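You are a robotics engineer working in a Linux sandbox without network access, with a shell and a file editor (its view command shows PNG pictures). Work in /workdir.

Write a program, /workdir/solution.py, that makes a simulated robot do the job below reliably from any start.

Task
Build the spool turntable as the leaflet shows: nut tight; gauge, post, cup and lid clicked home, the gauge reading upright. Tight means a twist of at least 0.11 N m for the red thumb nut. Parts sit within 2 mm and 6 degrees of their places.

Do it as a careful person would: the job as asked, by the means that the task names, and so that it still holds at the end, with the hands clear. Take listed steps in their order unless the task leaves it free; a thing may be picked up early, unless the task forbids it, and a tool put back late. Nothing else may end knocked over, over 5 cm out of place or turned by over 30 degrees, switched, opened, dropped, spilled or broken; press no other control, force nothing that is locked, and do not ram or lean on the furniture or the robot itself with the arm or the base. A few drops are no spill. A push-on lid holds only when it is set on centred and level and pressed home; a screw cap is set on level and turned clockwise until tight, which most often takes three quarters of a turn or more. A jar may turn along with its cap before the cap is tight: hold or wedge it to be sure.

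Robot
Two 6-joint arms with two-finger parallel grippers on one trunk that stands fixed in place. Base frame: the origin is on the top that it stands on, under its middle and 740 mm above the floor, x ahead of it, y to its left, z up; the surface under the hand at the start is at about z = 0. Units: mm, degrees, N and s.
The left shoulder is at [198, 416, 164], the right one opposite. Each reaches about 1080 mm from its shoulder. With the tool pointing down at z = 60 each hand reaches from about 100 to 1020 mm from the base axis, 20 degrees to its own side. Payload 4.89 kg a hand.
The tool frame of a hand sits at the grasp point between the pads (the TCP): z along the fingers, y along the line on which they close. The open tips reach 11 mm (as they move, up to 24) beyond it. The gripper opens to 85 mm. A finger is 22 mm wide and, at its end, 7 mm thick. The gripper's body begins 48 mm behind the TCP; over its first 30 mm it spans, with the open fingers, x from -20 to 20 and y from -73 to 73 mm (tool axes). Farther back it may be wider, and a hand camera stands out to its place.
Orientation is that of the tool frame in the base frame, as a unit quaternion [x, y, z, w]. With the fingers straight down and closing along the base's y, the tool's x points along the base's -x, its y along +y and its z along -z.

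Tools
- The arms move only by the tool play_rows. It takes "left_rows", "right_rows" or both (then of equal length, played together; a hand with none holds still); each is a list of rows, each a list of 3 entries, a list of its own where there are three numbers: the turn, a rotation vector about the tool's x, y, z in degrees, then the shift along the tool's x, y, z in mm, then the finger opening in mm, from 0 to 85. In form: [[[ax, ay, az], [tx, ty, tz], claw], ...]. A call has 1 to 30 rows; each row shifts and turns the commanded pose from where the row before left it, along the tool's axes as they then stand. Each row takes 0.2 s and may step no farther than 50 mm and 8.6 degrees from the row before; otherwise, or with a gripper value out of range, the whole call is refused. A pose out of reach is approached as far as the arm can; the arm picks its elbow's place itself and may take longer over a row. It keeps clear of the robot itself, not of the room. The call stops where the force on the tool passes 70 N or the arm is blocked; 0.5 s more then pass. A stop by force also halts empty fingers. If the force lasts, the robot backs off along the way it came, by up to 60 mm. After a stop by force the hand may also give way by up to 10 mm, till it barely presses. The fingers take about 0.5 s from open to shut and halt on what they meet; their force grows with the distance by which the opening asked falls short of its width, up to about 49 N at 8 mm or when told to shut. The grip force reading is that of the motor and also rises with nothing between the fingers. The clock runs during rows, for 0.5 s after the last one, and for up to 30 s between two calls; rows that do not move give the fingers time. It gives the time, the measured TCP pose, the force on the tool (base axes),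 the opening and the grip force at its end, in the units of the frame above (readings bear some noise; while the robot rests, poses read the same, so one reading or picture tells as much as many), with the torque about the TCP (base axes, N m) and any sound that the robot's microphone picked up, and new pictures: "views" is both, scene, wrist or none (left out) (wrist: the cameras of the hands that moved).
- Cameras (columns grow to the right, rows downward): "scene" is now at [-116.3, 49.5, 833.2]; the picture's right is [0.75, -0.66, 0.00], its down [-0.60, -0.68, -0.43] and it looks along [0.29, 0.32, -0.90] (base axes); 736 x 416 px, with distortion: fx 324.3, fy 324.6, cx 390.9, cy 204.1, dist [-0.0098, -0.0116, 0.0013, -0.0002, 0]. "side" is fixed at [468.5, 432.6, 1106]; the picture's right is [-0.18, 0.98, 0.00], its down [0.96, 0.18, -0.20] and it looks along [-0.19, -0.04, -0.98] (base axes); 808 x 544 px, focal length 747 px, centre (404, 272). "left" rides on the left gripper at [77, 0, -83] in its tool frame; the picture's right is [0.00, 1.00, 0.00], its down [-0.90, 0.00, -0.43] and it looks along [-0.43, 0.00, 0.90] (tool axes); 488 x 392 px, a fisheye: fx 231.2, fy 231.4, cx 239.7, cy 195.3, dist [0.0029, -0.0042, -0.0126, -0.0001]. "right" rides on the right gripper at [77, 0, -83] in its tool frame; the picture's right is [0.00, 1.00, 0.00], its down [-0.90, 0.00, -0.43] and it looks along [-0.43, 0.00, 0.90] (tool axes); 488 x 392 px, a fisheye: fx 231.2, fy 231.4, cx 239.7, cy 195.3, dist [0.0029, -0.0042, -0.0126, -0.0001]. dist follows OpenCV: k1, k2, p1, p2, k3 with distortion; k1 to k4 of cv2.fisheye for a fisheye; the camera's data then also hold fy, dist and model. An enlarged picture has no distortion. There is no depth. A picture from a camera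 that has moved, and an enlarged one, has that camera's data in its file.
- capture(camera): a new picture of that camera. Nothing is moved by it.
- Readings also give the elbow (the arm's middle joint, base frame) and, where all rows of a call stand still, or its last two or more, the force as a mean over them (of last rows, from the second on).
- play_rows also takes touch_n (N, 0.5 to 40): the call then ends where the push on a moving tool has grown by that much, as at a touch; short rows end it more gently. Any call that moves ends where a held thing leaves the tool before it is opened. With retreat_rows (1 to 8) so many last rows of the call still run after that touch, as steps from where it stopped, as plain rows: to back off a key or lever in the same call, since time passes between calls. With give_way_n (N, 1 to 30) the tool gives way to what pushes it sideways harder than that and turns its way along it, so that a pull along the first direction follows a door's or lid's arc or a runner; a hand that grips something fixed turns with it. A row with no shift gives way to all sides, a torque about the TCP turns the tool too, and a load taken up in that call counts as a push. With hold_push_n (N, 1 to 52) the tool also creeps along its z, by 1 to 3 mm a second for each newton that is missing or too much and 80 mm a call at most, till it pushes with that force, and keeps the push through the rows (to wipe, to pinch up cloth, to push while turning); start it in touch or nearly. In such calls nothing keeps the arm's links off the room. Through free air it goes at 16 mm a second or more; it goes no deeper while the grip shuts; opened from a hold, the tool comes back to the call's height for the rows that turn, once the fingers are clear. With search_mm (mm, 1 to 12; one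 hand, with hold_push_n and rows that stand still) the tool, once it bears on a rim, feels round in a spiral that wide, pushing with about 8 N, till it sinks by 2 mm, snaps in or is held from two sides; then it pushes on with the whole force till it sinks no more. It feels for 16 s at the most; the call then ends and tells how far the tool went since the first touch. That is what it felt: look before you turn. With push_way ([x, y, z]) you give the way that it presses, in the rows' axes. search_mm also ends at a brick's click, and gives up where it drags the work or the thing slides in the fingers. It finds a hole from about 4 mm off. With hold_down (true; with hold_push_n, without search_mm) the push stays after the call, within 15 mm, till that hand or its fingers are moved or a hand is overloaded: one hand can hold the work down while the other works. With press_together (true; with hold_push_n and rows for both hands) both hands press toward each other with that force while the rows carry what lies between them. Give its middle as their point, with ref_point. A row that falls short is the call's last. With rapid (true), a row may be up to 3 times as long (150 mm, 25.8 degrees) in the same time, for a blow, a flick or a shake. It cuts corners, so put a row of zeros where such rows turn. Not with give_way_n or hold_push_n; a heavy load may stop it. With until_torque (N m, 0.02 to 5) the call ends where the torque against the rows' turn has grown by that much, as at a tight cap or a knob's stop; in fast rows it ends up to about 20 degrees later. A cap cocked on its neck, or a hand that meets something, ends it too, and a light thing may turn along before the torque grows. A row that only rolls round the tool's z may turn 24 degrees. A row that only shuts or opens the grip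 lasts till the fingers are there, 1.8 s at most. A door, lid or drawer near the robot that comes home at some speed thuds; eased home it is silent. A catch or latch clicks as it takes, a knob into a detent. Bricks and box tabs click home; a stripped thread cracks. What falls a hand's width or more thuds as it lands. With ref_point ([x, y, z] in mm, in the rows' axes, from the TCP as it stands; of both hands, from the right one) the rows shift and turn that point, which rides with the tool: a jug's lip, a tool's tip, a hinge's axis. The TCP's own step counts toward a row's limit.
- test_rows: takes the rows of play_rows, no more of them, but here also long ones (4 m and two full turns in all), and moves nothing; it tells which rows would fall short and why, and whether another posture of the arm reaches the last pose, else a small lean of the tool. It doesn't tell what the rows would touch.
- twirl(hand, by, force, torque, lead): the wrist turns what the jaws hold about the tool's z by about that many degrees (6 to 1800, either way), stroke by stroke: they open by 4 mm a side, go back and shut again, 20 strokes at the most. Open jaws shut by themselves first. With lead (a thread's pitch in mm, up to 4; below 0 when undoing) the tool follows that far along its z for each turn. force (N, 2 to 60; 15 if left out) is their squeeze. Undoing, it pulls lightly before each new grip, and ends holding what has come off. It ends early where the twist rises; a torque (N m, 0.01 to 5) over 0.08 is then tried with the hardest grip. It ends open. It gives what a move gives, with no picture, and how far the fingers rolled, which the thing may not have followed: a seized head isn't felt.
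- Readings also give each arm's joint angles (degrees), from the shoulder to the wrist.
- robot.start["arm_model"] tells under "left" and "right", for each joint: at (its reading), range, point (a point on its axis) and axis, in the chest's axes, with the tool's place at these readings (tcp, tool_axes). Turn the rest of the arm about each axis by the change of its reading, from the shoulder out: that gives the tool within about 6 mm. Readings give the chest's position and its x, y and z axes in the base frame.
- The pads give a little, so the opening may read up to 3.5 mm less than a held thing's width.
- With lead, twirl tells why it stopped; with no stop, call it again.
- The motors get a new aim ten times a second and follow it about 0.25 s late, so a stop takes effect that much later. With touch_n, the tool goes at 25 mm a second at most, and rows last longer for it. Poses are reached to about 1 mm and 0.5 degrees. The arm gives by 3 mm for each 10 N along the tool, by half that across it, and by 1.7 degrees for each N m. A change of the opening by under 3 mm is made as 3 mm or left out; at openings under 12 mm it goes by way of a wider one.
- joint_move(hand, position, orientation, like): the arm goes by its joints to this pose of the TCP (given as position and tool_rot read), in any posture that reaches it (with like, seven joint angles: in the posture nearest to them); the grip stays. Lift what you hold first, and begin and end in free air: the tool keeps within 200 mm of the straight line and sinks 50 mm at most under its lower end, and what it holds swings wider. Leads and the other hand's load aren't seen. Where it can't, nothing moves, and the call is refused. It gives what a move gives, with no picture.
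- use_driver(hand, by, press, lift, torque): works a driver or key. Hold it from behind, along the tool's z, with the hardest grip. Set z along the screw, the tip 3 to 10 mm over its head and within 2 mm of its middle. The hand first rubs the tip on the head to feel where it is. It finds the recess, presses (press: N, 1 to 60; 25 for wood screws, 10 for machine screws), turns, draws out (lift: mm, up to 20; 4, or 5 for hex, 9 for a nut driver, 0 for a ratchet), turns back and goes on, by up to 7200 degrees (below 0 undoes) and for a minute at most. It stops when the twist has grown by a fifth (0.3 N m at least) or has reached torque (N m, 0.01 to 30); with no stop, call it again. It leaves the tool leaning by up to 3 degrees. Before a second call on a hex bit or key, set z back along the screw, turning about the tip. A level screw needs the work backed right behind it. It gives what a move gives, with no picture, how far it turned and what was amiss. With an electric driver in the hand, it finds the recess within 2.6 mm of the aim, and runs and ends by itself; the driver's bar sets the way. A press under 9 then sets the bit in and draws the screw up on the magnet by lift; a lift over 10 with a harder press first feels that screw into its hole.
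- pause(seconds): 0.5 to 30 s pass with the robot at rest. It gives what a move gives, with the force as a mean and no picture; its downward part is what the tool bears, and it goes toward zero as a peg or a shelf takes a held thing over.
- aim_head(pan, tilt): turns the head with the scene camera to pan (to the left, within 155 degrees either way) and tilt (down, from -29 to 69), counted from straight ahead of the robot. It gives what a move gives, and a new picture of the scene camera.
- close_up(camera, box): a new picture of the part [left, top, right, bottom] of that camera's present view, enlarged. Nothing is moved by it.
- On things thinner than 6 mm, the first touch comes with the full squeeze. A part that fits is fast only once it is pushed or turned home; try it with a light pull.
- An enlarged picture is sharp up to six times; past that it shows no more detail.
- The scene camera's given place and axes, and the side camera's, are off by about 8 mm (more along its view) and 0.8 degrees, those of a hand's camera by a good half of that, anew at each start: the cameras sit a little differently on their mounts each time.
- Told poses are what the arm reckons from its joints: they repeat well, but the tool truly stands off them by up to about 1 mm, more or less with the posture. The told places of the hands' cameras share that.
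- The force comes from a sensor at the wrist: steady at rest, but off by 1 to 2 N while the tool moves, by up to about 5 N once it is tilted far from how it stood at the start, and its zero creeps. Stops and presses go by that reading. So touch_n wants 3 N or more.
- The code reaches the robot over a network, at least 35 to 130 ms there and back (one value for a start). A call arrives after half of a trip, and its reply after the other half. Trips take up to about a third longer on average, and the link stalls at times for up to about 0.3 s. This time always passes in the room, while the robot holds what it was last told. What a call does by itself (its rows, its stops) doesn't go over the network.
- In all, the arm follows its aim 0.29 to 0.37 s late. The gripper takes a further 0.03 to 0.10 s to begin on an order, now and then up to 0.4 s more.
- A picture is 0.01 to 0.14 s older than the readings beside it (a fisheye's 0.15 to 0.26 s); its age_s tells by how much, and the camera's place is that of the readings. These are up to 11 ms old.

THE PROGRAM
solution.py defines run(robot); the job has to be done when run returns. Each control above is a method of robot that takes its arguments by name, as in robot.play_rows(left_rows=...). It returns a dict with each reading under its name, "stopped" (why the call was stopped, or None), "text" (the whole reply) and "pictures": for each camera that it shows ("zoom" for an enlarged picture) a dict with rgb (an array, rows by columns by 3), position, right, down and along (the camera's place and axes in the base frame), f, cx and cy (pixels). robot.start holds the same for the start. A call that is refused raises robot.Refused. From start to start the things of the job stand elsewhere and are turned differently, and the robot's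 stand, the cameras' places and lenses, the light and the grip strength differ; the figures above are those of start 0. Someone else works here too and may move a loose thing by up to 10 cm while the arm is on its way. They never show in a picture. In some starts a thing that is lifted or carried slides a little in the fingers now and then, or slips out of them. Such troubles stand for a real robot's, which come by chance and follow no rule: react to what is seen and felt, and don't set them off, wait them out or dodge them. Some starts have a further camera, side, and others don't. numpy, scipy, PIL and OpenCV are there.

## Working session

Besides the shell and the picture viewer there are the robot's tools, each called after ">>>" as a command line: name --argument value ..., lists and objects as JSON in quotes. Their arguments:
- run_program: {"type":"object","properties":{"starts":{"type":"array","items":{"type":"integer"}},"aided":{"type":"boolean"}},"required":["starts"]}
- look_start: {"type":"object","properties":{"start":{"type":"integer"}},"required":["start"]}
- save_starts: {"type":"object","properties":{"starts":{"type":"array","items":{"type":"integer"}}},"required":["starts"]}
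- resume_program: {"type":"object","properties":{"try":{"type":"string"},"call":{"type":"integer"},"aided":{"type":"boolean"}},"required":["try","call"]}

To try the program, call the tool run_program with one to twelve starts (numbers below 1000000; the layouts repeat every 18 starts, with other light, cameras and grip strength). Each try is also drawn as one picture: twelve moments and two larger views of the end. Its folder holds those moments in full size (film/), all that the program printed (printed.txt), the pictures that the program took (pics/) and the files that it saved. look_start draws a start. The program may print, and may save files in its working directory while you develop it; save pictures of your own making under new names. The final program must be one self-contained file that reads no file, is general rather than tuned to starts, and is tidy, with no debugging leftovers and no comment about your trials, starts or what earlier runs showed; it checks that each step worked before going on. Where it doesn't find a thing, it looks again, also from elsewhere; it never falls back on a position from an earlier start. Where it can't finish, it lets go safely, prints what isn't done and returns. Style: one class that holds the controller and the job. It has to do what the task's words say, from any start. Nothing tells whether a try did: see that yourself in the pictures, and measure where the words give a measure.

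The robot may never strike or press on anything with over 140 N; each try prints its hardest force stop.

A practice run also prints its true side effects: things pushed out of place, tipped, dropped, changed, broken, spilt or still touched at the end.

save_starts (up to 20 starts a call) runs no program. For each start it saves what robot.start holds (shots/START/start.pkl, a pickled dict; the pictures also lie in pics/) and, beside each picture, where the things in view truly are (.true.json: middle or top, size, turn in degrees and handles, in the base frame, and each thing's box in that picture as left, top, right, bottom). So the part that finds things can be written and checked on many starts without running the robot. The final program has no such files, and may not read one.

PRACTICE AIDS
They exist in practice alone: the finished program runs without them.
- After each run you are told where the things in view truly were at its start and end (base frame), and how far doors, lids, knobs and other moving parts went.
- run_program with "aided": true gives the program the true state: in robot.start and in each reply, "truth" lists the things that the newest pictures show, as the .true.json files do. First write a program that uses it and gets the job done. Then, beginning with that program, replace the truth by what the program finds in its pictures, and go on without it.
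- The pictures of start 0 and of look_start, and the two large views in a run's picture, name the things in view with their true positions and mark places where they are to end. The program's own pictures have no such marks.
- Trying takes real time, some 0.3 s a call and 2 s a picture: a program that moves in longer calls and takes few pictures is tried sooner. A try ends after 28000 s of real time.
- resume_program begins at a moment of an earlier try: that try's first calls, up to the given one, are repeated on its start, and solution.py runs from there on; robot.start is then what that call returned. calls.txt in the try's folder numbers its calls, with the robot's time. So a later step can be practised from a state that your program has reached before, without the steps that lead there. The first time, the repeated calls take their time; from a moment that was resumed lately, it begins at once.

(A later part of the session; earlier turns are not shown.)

```bash
cd /workdir/dev && ls && cat p1_geometry.py
```

```text
base.py
build.sh
cal.py
dims.py
geo.py
lay.py
meas.py
mont.py
off.py
p1_geometry.py
p2_core.py
p3_find.py
sol.py
t_cal.py
t_rec.py
t_survey.py
"""Builds the spool turntable with both arms, guided by the two hand cameras.

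Every thing is modelled as a few drums and slabs. The models are matched to the
edges in the pictures to find where things are, and the same models keep the
hands clear of them. Lengths are in mm, angles in degrees, forces in N.
"""

from itertools import product
from math import acos, asin, atan2, cos, degrees, hypot, radians, sin
from types import SimpleNamespace as Record

import cv2
import numpy as np
from scipy.spatial.transform import Rotation

UP = np.array([0.0, 0.0, 1.0])

# --------------------------------------------------------------------------- the kit


def drum(radius, bottom, top, bevel=0.0, bore=0.0, funnel=0.0, at=(0.0, 0.0)):
    """An upright cylinder with a bevelled top edge and, maybe, a funnelled bore."""
    return Record(radius=radius, bottom=bottom, top=top, bevel=bevel, bore=bore,
                  funnel=funnel, at=np.array(at, float))


def slab(length, width, bottom, top, corner=0.0):
    """A plate with rounded corners, centred on the thing's origin."""
    return Record(half=np.array([length, width]) / 2, bottom=bottom, top=top, corner=corner)


def shape(colour, drums=(), plate=None, grip=None, repeat=0):
    """grip: width between the fingers, and their lowest height over the thing's foot.
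    repeat: the turn after which it looks the same again; 0 for a round thing."""
    reach = np.linalg.norm(plate.half) if plate and not drums else max(
        [np.linalg.norm(d.at) + d.radius for d in drums] + [max(plate.half) if plate else 0])
    top = max([d.top for d in drums] + [plate.top if plate else 0])
    return Record(colour=colour, drums=drums, plate=plate, grip=grip, repeat=repeat,
                  reach=reach, top=top)


STUD, GAUGE_RING, SOCKET = (-25.0, 0.0), (76.0, -36.0), (82.0, 38.5)
POD_RINGS = [(-91.0, -50.0), (-91.0, 50.0)]
POCKETS = [(36 * cos(radians(a)), 36 * sin(radians(a))) for a in range(0, 360, 60)]
TRAY_SEATS = list(product((-46.0, 0.0, 46.0), (-23.0, 23.0)))

SHAPES = {
    "leaflet": shape("grey", plate=slab(297, 420, -150, 0), repeat=360),
    "base": shape("grey", [drum(5, 12, 51.2, 1, at=STUD), drum(3, 51.2, 62, 1.2, at=STUD),
                           drum(24.4, 12, 19.2, 0, 21.25, 1.2, GAUGE_RING),
                           drum(12, 12, 30, 0, 8.2, 1.2, SOCKET)]
                  + [drum(16.6, 12, 24, 0, 13.35, 1.2, at) for at in POD_RINGS],
                  slab(220, 140, 0, 12, 10), (10, 36), 360),
    "tray": shape("grey", [drum(10, 5, 9, at=at) for at in TRAY_SEATS],
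                  slab(140, 90, 0, 5, 6), repeat=180),
    "spool": shape("grey", [drum(50, 41, 44, 0, 26, 2), drum(46.5, 3, 41), drum(50, 0, 3)],
                   grip=(26, 18)),
    "platter": shape("blue", [drum(54.7, 0, 5), drum(25.4, 5, 19, 2, 5.2)], grip=(50.8, 6.5)),
    "race": shape("grey", [drum(50, 0, 3), drum(15, 3, 14, 0, 5.2)], grip=(30, 4.5)),
    "cage": shape("orange", [drum(50, 0, 6), drum(20, 6, 14.5, 0, 15.4)]
                  + [drum(0, 6, 6, 0, 8.3, at=at) for at in POCKETS], grip=(40, 7.3), repeat=60),
    "gauge": shape("grey", [drum(21, 0, 17.2, 1)], slab(32, 22, 17.2, 17.2), (42, 8.7), 360),
    "pod": shape("grey", [drum(13, 0, 40, 1.2)], grip=(26, 19)),
    "cup": shape("yellow", [drum(15, 0, 21.3, 0, 11.3, 1.1)], grip=(30, 4)),
    "lid": shape("teal", [drum(15, 0, 14.3)], grip=(30, 3)),
    "felt": shape("pink", [drum(11, 0, 18, 1)], grip=(22, 9.7)),
    "nut": shape("red", [drum(11, 0, 13, 0, 3)], grip=(22, 2.5)),
    "post": shape("grey", [drum(8, 0, 38), drum(5, 38, 47, 1.2)], grip=(16, 21)),
    "ball": shape("grey", [drum(7, 2, 16, 3)], grip=(16, 5)),
}
BALL_RADIUS = 8.0
LEAFLET_SLOPE = 62.0

# Colours as log(red / green), log(blue / green) and log(green), less those of the mat.
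COLOURS = [
    ("mat", (0, 0, -0.1)), ("grey", (0.24, 0.11, 0.42)), ("grey", (0.23, 0.16, -0.7)),
    ("orange", (0.82, -0.45, -0.26)), ("blue", (-0.22, 0.65, -0.26)),
    ("pink", (0.62, 0.25, -0.04)), ("red", (1.05, 0.05, -0.5)), ("yellow", (0.42, -0.9, 0.15)),
    ("teal", (-0.55, 0.12, 0.1)), ("green", (-0.6, -0.6, -0.5)),
]

# --------------------------------------------------------------------------- the robot

SIDES = {"left": 1.0, "right": -1.0}
CAMERA_AT = np.array([77.0, 0.0, -83.0])
CAMERA_AXES = Rotation.from_euler("xyz", [-25.52, 0, 90], degrees=True).as_matrix()
MAST = np.array([-160.0, 0.0, 250.0])


def turn(vector):
    """The rotation matrix of a rotation vector in degrees."""
    return cv2.Rodrigues(np.radians(np.asarray(vector, float)))[0]


def turn_between(first, second):
    """The rotation vector from one orientation to another, in the axes of the first."""
    return Rotation.from_matrix(first.T @ second).as_rotvec(degrees=True)


def wrap(angle, period=360):
    return (angle + period / 2) % period - period / 2


def heading(rot):
    """The turn of a thing about the vertical."""
    return degrees(atan2(-rot[0, 1], rot[1, 1]))


def stance(yaw, pitch=0.0):
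    """The tool pointing down with its camera on the -x side, tipped by pitch (below 0:
    toward the camera's side) and then turned by yaw."""
    return turn([0, 0, yaw]) @ turn([0, 180 - pitch, 0])


def pitch_of(rot):
    return degrees(asin(np.clip(-rot[2, 0], -1, 1)))


def tip_length(opening):
    """How far the fingertips reach beyond the TCP."""
    return float(np.interp(opening, [0, 16, 30, 42, 50, 70, 85],
                           [24.3, 24.4, 23.7, 22.4, 21.0, 16.4, 11.2]))


def hand_points(opening):
    """Points on the outside of the fingers, the gripper and its camera, in tool axes."""
    inner, tip = opening / 2, tip_length(opening)
    points = []
    for back, thick in ((0, 7.3), (8, 7.3), (17, 8), (27, 15), (37, 24), (50, 34)):
        points += [(x, side * y, tip - back) for x in (-11, -5.5, 0, 5.5, 11)
                   for y in (inner, inner + thick) for side in (-1, 1)]
    points += [(x, y, z) for x in (-22, 22) for y in (-74, -37, 0, 37, 74) for z in (-48, -80)]
    points += [(46 * cos(a), 46 * sin(a), z) for a in np.arange(6) * np.pi / 3
               for z in (-90, -150, -210, -290)]
    points += [CAMERA_AT + corner for corner in product((-22, 22), repeat=3)]
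    return np.array(points, float)


def off_line(point, first, second):
    """The distance of a point from the line between two others."""
    way = second - first
    along = min(1.0, max(0.0, (point - first) @ way / (way @ way)))
    return float(np.linalg.norm(point - first - along * way))


def wrist_roll(hand, pos, rot):
    """The last joint's angle at this tool pose; None if the arm can't take the pose
    with its elbow up and clear of the robot."""
    side, along = SIDES[hand], rot[:, 2]
    foot = np.array([60.0, 420.0 * side, 0.0])
    hub = foot + 164 * UP
    wrist = pos - 242 * along - hub
    out = hypot(wrist[0], wrist[1])
    if out < 150:
        return None
    swing = atan2(wrist[1], wrist[0]) + side * asin(134 / out)
    ahead = np.array([cos(swing), sin(swing), 0])
    aside = side * np.array([sin(swing), -cos(swing), 0])
    if abs(swing) > radians(167) or abs(along @ aside) > 0.82:
        return None
    link = ahead * -(along @ UP) + UP * (along @ ahead)
    link /= np.linalg.norm(link)
    span = wrist - 100 * link - 134 * aside
    bend = (span @ span - 425 ** 2 - 392 ** 2) / (2 * 425 * 392)
    if not cos(radians(157.5)) < bend < cos(radians(10)):
        return None
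    lean = atan2(span @ ahead, span[2]) - atan2(392 * sin(acos(bend)), 425 + 392 * bend)
    elbow = hub + 425 * (sin(lean) * ahead + cos(lean) * UP)
    shoulder, upper_end = hub + 138 * aside, elbow + 138 * aside
    camera, body = pos + rot @ CAMERA_AT, pos - 90 * along
    other = foot * [1, -1, 1]
    roll = degrees(atan2(np.cross(link, rot[:, 0]) @ along, -link @ rot[:, 0]))
    margins = [
        168 - abs(roll),
        off_line(camera, foot, hub) - 105,
        min(off_line(camera, hub, shoulder), off_line(camera, shoulder, upper_end)) - 114,
        off_line(camera, elbow, hub + span) - 112,
        min(off_line(body, hub, shoulder), off_line(body, shoulder, upper_end)) - 146,
        off_line(MAST, shoulder, upper_end) - 228,
        hypot(*(upper_end - MAST)[:2]) - 185,
        off_line(camera, other, other + 200 * UP) - 108,
        min(off_line(body + k * rot[:, 1], other, other + 200 * UP) - least
            for k, least in ((-50, 128), (0, 133), (50, 128))),
    ]
    return roll if min(margins) > 0 else None


# --------------------------------------------------------------------------- solids


def thing(kind, pos, rot=None):
    """A thing of the kit at a place; `on` is the thing that carries it, if any."""
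    return Record(kind=kind, shape=SHAPES[kind], pos=np.array(pos, float),
                  rot=np.eye(3) if rot is None else rot, on=None)


def move_together(things, shift, spin):
    """Turns the things about the first one's origin, then shifts them."""
    pivot = things[0].pos.copy()
    for each in things:
        each.pos = pivot + spin @ (each.pos - pivot) + shift
        each.rot = spin @ each.rot


def gaps(item, points):
    """The distances of points from a thing; below 0 inside it."""
    local = (points - item.pos) @ item.rot
    solids = [(np.linalg.norm(local[..., :2] - d.at, axis=-1) - d.radius, d)
              for d in item.shape.drums if d.radius]
    plate = item.shape.plate
    if plate:
        edge = np.abs(local[..., :2]) - plate.half + plate.corner
        solids.append((np.linalg.norm(np.maximum(edge, 0), axis=-1)
                       + np.minimum(edge.max(-1), 0) - plate.corner, plate))
    nearest = np.inf
    for beside, solid in solids:
        over = np.maximum(local[..., 2] - solid.top, solid.bottom - local[..., 2])
        outside = np.hypot(np.maximum(beside, 0), np.maximum(over, 0))
        nearest = np.minimum(nearest, outside + np.minimum(np.maximum(beside, over), 0))
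    return nearest


def ring(at, radius, height, step):
    """Points round a level circle, with their tangents."""
    angle = np.linspace(0, 2 * np.pi, max(12, int(2 * np.pi * radius / step)), endpoint=False)
    c, s = np.cos(angle), np.sin(angle)
    return np.c_[at[0] + radius * c, at[1] + radius * s, 0 * c + height], np.c_[-s, c, 0 * c]


def line(first, second, step):
    """Points along a straight edge, short of its ends, with their tangents."""
    first, second = np.array(first, float), np.array(second, float)
    length = np.linalg.norm(second - first)
    count = max(1, int(length / step))
    points = first + (np.arange(count)[:, None] + 0.5) / count * (second - first)
    return points, np.tile((second - first) / length, (count, 1))


def edges(item, eye, step):
    """Points and tangents of the rims and outlines that a thing may show to an eye."""
    eye = (eye - item.pos) @ item.rot
    found = []
    if item.kind == "ball":
        points, tangents = ring((0, 0), BALL_RADIUS, 0, step / 2)
        facing = Rotation.align_vectors([eye - BALL_RADIUS * UP], [UP])[0]
        found.append((facing.apply(points) + BALL_RADIUS * UP, facing.apply(tangents)))
    for d in item.shape.drums if item.kind != "ball" else ():
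        rims = {(d.radius - d.bevel, d.top), (d.radius, d.top - d.bevel), (d.radius, d.bottom),
                (d.bore + d.funnel, d.top), (d.bore, d.top - d.funnel)}
        found += [ring(d.at, radius, height, step) for radius, height in sorted(rims) if radius]
        way = eye[:2] - d.at
        if d.top - d.bottom > 4 and np.linalg.norm(way) > d.radius + 1:
            for sign in (-1, 1):
                angle = atan2(way[1], way[0]) + sign * acos(d.radius / np.linalg.norm(way))
                x, y = d.at + d.radius * np.array([cos(angle), sin(angle)])
                found.append(line((x, y, d.bottom), (x, y, d.top - d.bevel), step / 2))
    plate = item.shape.plate
    if plate:
        for axis, sign in product((0, 1), (-1, 1)):
            ends = np.zeros((2, 3))
            ends[:, axis] = sign * plate.half[axis]
            ends[:, 1 - axis] = np.array([-1, 1]) * (plate.half[1 - axis] - plate.corner)
            found.append(line(*(ends + plate.top * UP), step))
            if plate.bottom == 0 and sign * eye[axis] > plate.half[axis]:
                found.append(line(*ends, step))
    points, tangents = (np.vstack(each) for each in zip(*found))
    return points @ item.rot.T + item.pos, tangents @ item.rot.T


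def behind_box(points, eye, low, high):
    """Which points an upright box hides from an eye."""
    way = eye - points + 1e-9
    first, second = (np.array(low) - points) / way, (np.array(high) - points) / way
    enter, leave = np.minimum(first, second).max(1), np.maximum(first, second).min(1)
    return np.maximum(enter, 0) < np.minimum(leave, 1)


def behind(item, points, eye):
    """Which points a thing hides from an eye."""
    points, eye = (points - item.pos) @ item.rot, (eye - item.pos) @ item.rot
    way = eye - points + 1e-9
    hidden = np.zeros(len(points), bool)
    for d in item.shape.drums:
        if d.radius:
            ends = (np.array([[d.bottom + 0.1], [d.top - d.bevel - 0.1]]) - points[:, 2]) / way[:, 2]
            enter, leave = np.maximum(ends.min(0), 0), np.minimum(ends.max(0), 1)
            start, run = points[:, :2] - d.at, way[:, :2]
            closest = np.clip(-(start * run).sum(1) / (run * run).sum(1), enter, leave)
            near, far = (np.linalg.norm(start + t[:, None] * run, axis=1) for t in (closest, leave))
            hidden |= (enter < leave) & (near < d.radius - 0.1) & (far > d.bore + d.funnel)
    plate = item.shape.plate
    if plate and plate.top > plate.bottom:
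        hidden |= behind_box(points, eye, (*(1 - plate.half), plate.bottom),
                             (*(plate.half - 1), plate.top - 0.5))
    return hidden


def behind_hand(view, points):
    """Which points the hand hides from its own camera."""
    points, eye = (points - view.pos) @ view.rot, (view.eye - view.pos) @ view.rot
    inner, tip = view.opening / 2, tip_length(view.opening)
    hidden = behind_box(points, eye, (-40, -75, -200), (28, 75, -42))
    for flip in ([1, 1, 1], [1, -1, 1]):
        for low, high in (((-12, inner - 1, -48), (12, inner + 9, tip + 1)),
                          ((-15, inner - 1, -48), (15, inner + 26, tip - 22)),
                          ((-20, 3, -60), (20, inner + 45, tip - 40))):
            hidden |= behind_box(points * flip, eye * flip, low, high)
    return hidden


# --------------------------------------------------------------------------- pictures


def mount_view(view, mount):
    """Places a view's camera, given its mount's offset (shift, then turn) on the hand."""
    view.eye = view.pos + view.rot @ (CAMERA_AT + mount[:3])
    view.axes = view.rot @ CAMERA_AXES @ turn(mount[3:])


def project(view, points):
    """The pixels of points in a view."""
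    local = (points - view.eye) @ view.axes
    if view.dist is None:
        return local[..., :2] / np.maximum(local[..., 2:], 1) * view.focal + view.centre
    aside = np.maximum(np.linalg.norm(local[..., :2], axis=-1, keepdims=True), 1e-9)
    angle = np.minimum(np.arctan2(aside, local[..., 2:]), 1.5)
    bent = angle * np.polyval([*view.dist[::-1], 1], angle ** 2)
    return local[..., :2] / aside * bent * view.focal + view.centre


def in_picture(view, pixels, border=3):
    height, width = view.rgb.shape[:2]
    return ((pixels > border) & (pixels < [width - 1 - border, height - 1 - border])).all(-1)


def sample(image, pixels, interpolation=cv2.INTER_LINEAR):
    """An image's values at a grid of pixels; 0 outside."""
    return cv2.remap(image, pixels.astype(np.float32), None, interpolation)


def edge_field(view):
    """For each pixel: how clearly an edge runs there, and its doubled direction."""
    if view.field is None:
        dx, dy = (cv2.Sobel(view.soft, -1, *order) / 8 for order in ((1, 0), (0, 1)))
        xx, yy, xy = (dx * dx).sum(2), (dy * dy).sum(2), (dx * dy).sum(2)
        view.noise = float(np.sqrt(np.percentile(xx + yy, 30))) + 0.003
        view.field = np.dstack([xx - yy, 2 * xy]) / (xx + yy + (5 * view.noise) ** 2)[..., None]
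    return view.field


def edge_agreement(view, pixels, normals, blur):
    """How well each row of pixels lies on edges with these normals: 0 by chance, 1 at best."""
    field = sample(cv2.GaussianBlur(edge_field(view), (0, 0), blur), pixels)
    doubled = np.c_[normals[:, 0] ** 2 - normals[:, 1] ** 2, 2 * normals.prod(1)]
    return field.reshape(len(pixels), -1) @ doubled.astype(np.float32).ravel() / len(normals)


def nearest_edges(view, pixels, normals, span):
    """The offsets along the normals to the strongest edges nearby, and which were found."""
    edge_field(view)
    offsets = np.arange(-span - 1, span + 1.01, 0.5)
    across = pixels[:, None] + normals[:, None] * offsets[:, None]
    along = normals[:, None, ::-1] * [-1, 1]
    profile = sum(sample(view.soft, across + k * along, cv2.INTER_CUBIC) for k in (-1.2, 0, 1.2)) / 3
    slope = np.linalg.norm(profile[:, 2:] - profile[:, :-2], axis=2)
    peak = np.clip(slope.argmax(1), 1, slope.shape[1] - 2)
    before, at, after = (slope[np.arange(len(peak)), peak + k] for k in (-1, 0, 1))
    exact = offsets[peak + 1] + 0.25 * (before - after) / np.minimum(before - 2 * at + after, -1e-6)
    return exact, (at >= before) & (at >= after) & (at > 3 * view.noise)


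def robust_step(slopes, misses, scale, stiffness):
    """The change of the unknowns that best removes the misses, with outliers played down."""
    step = np.zeros(slopes.shape[1])
    for _ in range(6):
        weighted = slopes.T / (1 + ((misses - slopes @ step) / scale) ** 2)
        step = np.linalg.solve(weighted @ slopes + np.diag(stiffness), weighted @ misses)
    return step


def colour_mask(view, colour):
    """1 at the pixels that are nearer to this colour than to any other known one."""
    if view.colours is None:
        red, green, blue = cv2.split(np.log(view.soft ** 2 + 4))
        tint = np.dstack([red - green, blue - green, green])
        mat = (tint[..., 0] < -0.08) & (tint[..., 1] < 0.02) & (tint[..., :2].sum(2) < -0.2)
        tint -= np.median(tint[mat], axis=0) if mat.mean() > 0.02 else (-0.23, -0.14, 4.9)
        view.colours = np.argmin([(((tint - known) * (1, 1, 0.25)) ** 2).sum(2)
                                  for _, known in COLOURS], axis=0)
    return np.array([name == colour for name, _ in COLOURS], np.float32)[view.colours]


def likely_places(view, kind, around, reach):
    """Things of a kind wherever the mat round a point shows a patch of their colour and
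    size, each with how well the patch suits."""
    form = SHAPES[kind]
    cell, border = (4.0, 12.0) if form.reach > 30 else (1.5, 6.0)
    face = form.plate if form.reach > 60 else max(form.drums, key=lambda d: d.radius)
    steps = np.arange(-reach, reach, cell)
    ground = np.dstack([*np.meshgrid(around[0] + steps, around[1] + steps),
                        np.full((len(steps),) * 2, face.top)])
    pixels = project(view, ground)
    coloured, mat = (sample(colour_mask(view, name), pixels) for name in (form.colour, "mat"))
    size = int((1.3 * form.reach + border) / cell)
    offsets = np.dstack(np.meshgrid(*[np.arange(-size, size + 1) * cell] * 2))
    yaws = range(-40, 41, 5) if kind == "leaflet" else range(-180, 0, 9) if form.reach > 60 else [0]
    scores = []
    for yaw in yaws:
        local = offsets @ turn([0, 0, yaw])[:2, :2]
        if kind == "leaflet":
            outside = np.maximum(-local[..., 0], np.abs(local[..., 1]) - face.half[1])
            outside[local[..., 0] > 20] = np.inf
        elif face is form.plate:
            outside = (np.abs(local) - face.half).max(2)
        else:
            outside = np.linalg.norm(local, axis=2) - face.radius
            outside[outside < face.bore - face.radius] = np.inf
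        inside, rim = outside < 0, (outside > 1) & (outside < 1 + border)
        scores.append(cv2.filter2D(coloured, -1, inside / inside.sum())
                      * cv2.filter2D(mat, -1, rim / rim.sum()))
    best, found = np.max(scores, axis=0), []
    while len(found) < 8 and best.max() > 0.25:
        row, column = np.unravel_index(best.argmax(), best.shape)
        item = thing(kind, [*ground[row, column, :2], 0],
                     turn([0, 0, yaws[np.argmax([score[row, column] for score in scores])]]))
        if kind == "leaflet":
            item.rot = item.rot @ turn([0, -LEAFLET_SLOPE, 0])
            item.pos += face.half[0] * item.rot[:, 0]
        found.append((float(best[row, column]), item))
        cv2.circle(best, (int(column), int(row)), int(max(form.reach, 20) / cell), 0, -1)
    return found
```

```bash
cd /workdir/dev && cat p2_core.py
```

```text
# --------------------------------------------------------------------------- the job

ON_TABLE = np.eye(6)[[0, 1]]
ON_TABLE_TURNING = np.eye(6)[[0, 1, 5]]
IN_SPACE = np.eye(6)[[0, 1, 2]]
PARKING = {"left": ((-333.0, 695.0, 330.0), 145.0), "right": ((360.0, -230.0, 330.0), 20.0)}

LOOKOUTS = {
    "left": [(130, 760, 30), (390, 720, 0), (380, 450, 0), (480, 820, 20), (250, 850, 90)],
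    "right": [(380, 130, 0), (130, 130, 0), (320, 290, 50), (480, 60, 30), (250, 60, 90)],
}
KIT = ("leaflet base tray spool platter race cage gauge pod pod cup lid felt nut post").split()


class TurntableBuilder:
    """Looks, moves and builds. A step that goes wrong raises RuntimeError."""

    def __init__(self, robot):
        self.robot = robot
        self.state = robot.start
        self.lens = {hand: robot.start["pictures"][hand] for hand in SIDES}
        self.mount = {hand: np.zeros(6) for hand in SIDES}
        self.table = {hand: 0.0 for hand in SIDES}
        self.opening = {hand: 85.0 for hand in SIDES}
        self.aim = {hand: self.pose(hand) for hand in SIDES}
        self.calibrated = set()
        self.things = []
        self.held = None

    # ----------------------------------------------------------------------- moving

    def call(self, name, **arguments):
        self.state = getattr(self.robot, name)(**arguments)
        return self.state

    def pose(self, hand):
        """The tool's measured place, with heights counted from the table, and its axes."""
        return (np.array(self.state[hand + "_position"]) - self.table[hand] * UP,
                Rotation.from_quat(self.state[hand + "_tool_rot"]).as_matrix())

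    def rows(self, hand, path):
        """The rows that lead from the commanded pose through a list of poses."""
        poses = [self.aim[hand]] + path
        return [[turn_between(rot, next_rot).tolist(), ((next_pos - pos) @ rot).tolist(),
                 float(self.opening[hand])]
                for (pos, rot), (next_pos, next_rot) in zip(poses, poses[1:])]

    def play(self, hand, path, pace=40.0, rest=0, **options):
        """Moves through the poses at up to `pace` a row, then stands for `rest` rows.
        Returns why the robot stopped early, if it did."""
        poses, steps = [self.aim[hand]] + list(path), []
        for (pos, rot), (next_pos, next_rot) in zip(poses, poses[1:]):
            spin = turn_between(rot, next_rot)
            count = int(max(np.linalg.norm(next_pos - pos) / pace, np.linalg.norm(spin) / 8)) + 1
            steps += [(pos + (next_pos - pos) * k / count, rot @ turn(spin * k / count))
                      for k in range(1, count + 1)]
        steps += [poses[-1]] * rest
        for first in range(0, len(steps), 30):
            part = steps[first:first + 30]
            reply = self.call("play_rows", **{hand + "_rows": self.rows(hand, part)}, **options)
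            self.aim[hand] = self.pose(hand) if reply["stopped"] else part[-1]
            if reply["stopped"]:
                return reply["stopped"]
        return None

    def glide(self, hand, path, pace=40.0):
        """Moves through free air and makes sure that the hand arrives."""
        goal_pos, goal_rot = path[-1]
        for _ in range(3):
            stopped = self.play(hand, path, pace, rest=2)
            if stopped:
                raise RuntimeError(f"the {hand} hand was stopped: {stopped}")
            pos, rot = self.pose(hand)
            if (np.linalg.norm(pos - goal_pos) < 1.5
                    and np.linalg.norm(turn_between(rot, goal_rot)) < 0.9):
                return
            self.aim[hand] = pos, rot
            if np.linalg.norm(pos - goal_pos) > 25:
                break
            path = path[-1:]
        raise RuntimeError(f"the {hand} hand fell short")

    def set_fingers(self, hand, opening):
        self.opening[hand] = float(np.clip(opening, 0, 85))
        self.play(hand, [], rest=3)
        return self.state[hand + "_width"]

    def room(self, points, ignore=()):
        """The distances of points from the table and the things on it."""
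        nearest = points[..., 2]
        for item in self.things:
            if not any(item is other for other in ignore):
                nearest = np.minimum(nearest, gaps(item, points))
        return nearest

    def carried_points(self, hand):
        """Points on the hand and under what it holds, in tool axes."""
        points = [hand_points(self.opening[hand]), hand_points(self.state[hand + "_width"])]
        if self.held and self.held.hand == hand:
            reach = self.held.part.shape.reach
            under = np.vstack([ring((0, 0), radius, 0, 8)[0] for radius in np.arange(reach, 0, -9)])
            points.append(under @ self.held.rot.T + self.held.pos)
        return np.vstack(points)

    def routes(self, hand, pos, rot, lowest):
        """Paths to a pose, the low and direct ones first: up, across in a bow, down."""
        start, start_rot = self.aim[hand]
        way = pos - start
        aside = np.cross(UP, way) / max(hypot(way[0], way[1]), 60)
        yaw, swing = heading(start_rot), wrap(heading(rot) - heading(start_rot))
        pitch, tipping = pitch_of(start_rot), pitch_of(rot) - pitch_of(start_rot)
        floor = min(start[2], pos[2])
        levels = [max(lowest, floor) + rise for rise in (0, 12, 25, 45, 70, 110, 170)]
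        bows = (0, 35, -35, 75, -75, 130, -130, 220, -220)
        swings = (swing, swing - np.copysign(360, swing))
        for level, bow, swing in sorted(product(levels, bows, swings),
                                        key=lambda way: 2 * way[0] + abs(way[1]) + abs(way[2])):
            first, last = (np.array([*end[:2], max(end[2], level)]) for end in (start, pos))
            count = min(24, max(2, int(np.linalg.norm(way) / 24 + abs(bow) / 15 + abs(swing) / 20)))
            yield [(first + (last - first) * t + aside * bow * 4 * t * (1 - t),
                    stance(yaw + swing * t, pitch + tipping * t))
                   for t in np.linspace(0, 1, count + 1)]

    def travel(self, hand, pos, rot, opening=None, lowest=0.0):
        """Takes the hand to a pose by a way that is in reach and clear of all things."""
        if opening is not None:
            self.opening[hand] = float(opening)
        points, tests = self.carried_points(hand), 0
        ignore = [self.held.part] if self.held else []
        for path in self.routes(hand, pos, rot, lowest):
            rolls = [wrist_roll(hand, *pose) for pose in path[1:]]
            if None in rolls or np.abs(np.diff(rolls)).max() > 90:
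                continue
            swept = np.array([points @ axes.T + place for place, axes in path])
            if self.room(swept, ignore).min() < 8:
                continue
            path.append((pos, rot))
            verdict = self.robot.test_rows(**{hand + "_rows": self.rows(hand, path)})["text"]
            if "fall short" not in verdict:
                return self.glide(hand, path, 30.0 if self.held else 45.0)
            tests += 1
            if tests > 12:
                break
        raise RuntimeError(f"no clear way for the {hand} hand")

    def park(self, hand):
        place, yaw = PARKING[hand]
        if np.linalg.norm(self.aim[hand][0] - place) > 5:
            if hand == "left" and self.aim[hand][0][1] < 700:
                self.travel(hand, np.array([250.0, 820.0, 300.0]), stance(65), lowest=200)
            self.travel(hand, np.array(place), stance(yaw), lowest=200)

    def bring_in(self, hand):
        """Gets the other arm out of the way and this one over the work."""
        self.park("right" if hand == "left" else "left")
        if np.linalg.norm(self.aim[hand][0] - PARKING[hand][0]) < 5:
            place, yaw = ((250, 820, 280), 65) if hand == "left" else ((330, 60, 280), 45)
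            self.travel(hand, np.array(place, float), stance(yaw))

    # ----------------------------------------------------------------------- seeing

    def look(self, hand, at=None, radius=0.0):
        """A picture of the hand's camera; enlarged round a point if one is given."""
        pos, rot = self.pose(hand)
        lens = self.lens[hand]
        view = Record(hand=hand, pos=pos, rot=rot, opening=self.state[hand + "_width"],
                      focal=np.array([lens["f"], lens["fy"]]), dist=lens["dist"],
                      centre=np.array([lens["cx"], lens["cy"]]), field=None, colours=None)
        mount_view(view, self.mount[hand])
        if at is None:
            picture = self.robot.capture(camera=hand)["pictures"][hand]
        else:
            size = np.array(lens["rgb"].shape[1::-1])
            half = int(np.clip(1.1 * lens["f"] * radius / np.linalg.norm(at - view.eye), 44, 150))
            middle = np.clip(project(view, at), half, size - half).astype(int)
            box = [*(middle - half).tolist(), *(middle + half).tolist()]
            picture = self.robot.close_up(camera=hand, box=box)["pictures"]["zoom"]
            view.focal, view.dist = np.array([picture["f"]] * 2), None
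            view.centre = np.array([picture["cx"], picture["cy"]])
        axes = np.array([picture[name] for name in ("right", "down", "along")]).T
        view.rot = Rotation.from_matrix(axes @ CAMERA_AXES.T).as_matrix()
        view.rgb = np.asarray(picture["rgb"])
        view.soft = np.sqrt(cv2.GaussianBlur(view.rgb.astype(np.float32), (0, 0), 0.8) + 4)
        mount_view(view, self.mount[hand])
        if self.held and self.held.hand == hand:
            self.held.part.pos = pos + view.rot @ self.held.pos
            self.held.part.rot = view.rot @ self.held.rot
        return view

    def in_sight(self, view, points, subjects):
        """Which points are in the picture and hidden by nothing that is known."""
        seen = in_picture(view, project(view, points)) & ~behind_hand(view, points)
        others = [item for item in self.things if not any(item is each for each in subjects)]
        for item in subjects + others:
            seen &= ~behind(item, points, view.eye)
        return seen

    def outline(self, view, subjects, ways):
        """The subjects' visible edge points, their pixels and normals, and how the pixels
        move as the subjects move in each of the ways (a shift and a turn each)."""
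        step = max(1.5, max(item.shape.reach for item in subjects) / 22)
        points, tangents = (np.vstack(each) for each in
                            zip(*(edges(item, view.eye, step) for item in subjects)))
        seen = self.in_sight(view, points, subjects)
        points, tangents = points[seen], tangents[seen]
        pixels = project(view, points)
        along = project(view, points + 0.1 * tangents) - pixels
        normals = along[:, ::-1] * [-1, 1] / (np.linalg.norm(along, axis=1, keepdims=True) + 1e-9)
        moves = [way[:3] + np.cross(np.radians(way[3:]), points - subjects[0].pos) for way in ways]
        slopes = np.dstack([10 * (project(view, points + 0.1 * move) - pixels) for move in moves])
        return points, pixels, normals, slopes

    def match(self, view, subjects, ways, spans):
        """Moves the subjects together, in the given ways and by up to their spans, to
        where their edges lie on the picture's. Returns how well they do, from 0 to 1."""
        spans = np.array(spans, float)

        def apply(amounts):
            change = amounts @ ways
            move_together(subjects, change[:3], turn(change[3:]))

        scale = view.focal[0] / np.linalg.norm(subjects[0].pos - view.eye)
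        fine = max(0.8, 0.2 * scale)
        blur = np.inf
        while blur > fine:
            points, pixels, normals, slopes = self.outline(view, subjects, ways)
            if len(points) < 12:
                return 0.0
            rates = np.sqrt((slopes ** 2).sum(1).mean(0))
            blur = max(fine, min(0.6 * blur, (np.prod(2 * spans * rates) / 6000) ** (1 / len(ways))))
            counts = np.minimum(np.ceil(spans * rates / blur), 60).astype(int)
            grid = np.stack(np.meshgrid(*(np.arange(-n, n + 1) * span / n for n, span
                                          in zip(counts, spans))), -1).reshape(-1, len(ways))
            few = slice(None, None, len(points) // 160 + 1)
            shifted = pixels[few] + (slopes[few] @ grid.T.astype(np.float32)).transpose(2, 0, 1)
            apply(grid[edge_agreement(view, shifted, normals[few], blur).argmax()])
            spans = np.minimum(spans, 2.5 * blur / rates)
        for span in (2.5 * fine, 2 * fine, 1.6 * fine):
            points, pixels, normals, slopes = self.outline(view, subjects, ways)
            if len(points) < 12:
                return 0.0
            misses, found = nearest_edges(view, pixels, normals, span)
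            across = np.einsum("ni,nik->nk", normals, slopes)
            apply(robust_step(across[found], misses[found], 0.6 * fine, 0.2 * rates ** 2))
        view.seen = (points[found], (pixels + normals * misses[:, None])[found], normals[found])
        return float(edge_agreement(view, pixels[None], normals, fine)[0])

    def colour_share(self, view, item):
        """The share of a thing's upper faces that shows the thing's colour."""
        if item.shape.drums and item.kind not in ("base", "tray"):
            points = np.vstack([ring(d.at, radius, d.top + 0.2, 3)[0] for d in item.shape.drums
                                for radius in np.arange(d.radius - 2, d.bore + 1, -2.5)])
        else:
            plate = item.shape.plate
            spread = np.array(list(product(np.linspace(-0.9, 0.9, 12), repeat=2)))
            points = np.c_[spread * plate.half, np.full(len(spread), plate.top + 0.2)]
        points = points @ item.rot.T + item.pos
        points = points[self.in_sight(view, points, [item])]
        if len(points) < 5:
            return 0.0
        return float(sample(colour_mask(view, item.shape.colour), project(view, points)[None]).mean())

    def group(self, carrier):
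        """A thing and all that it carries."""
        return [carrier] + [item for item in self.things if item.on is carrier]
```

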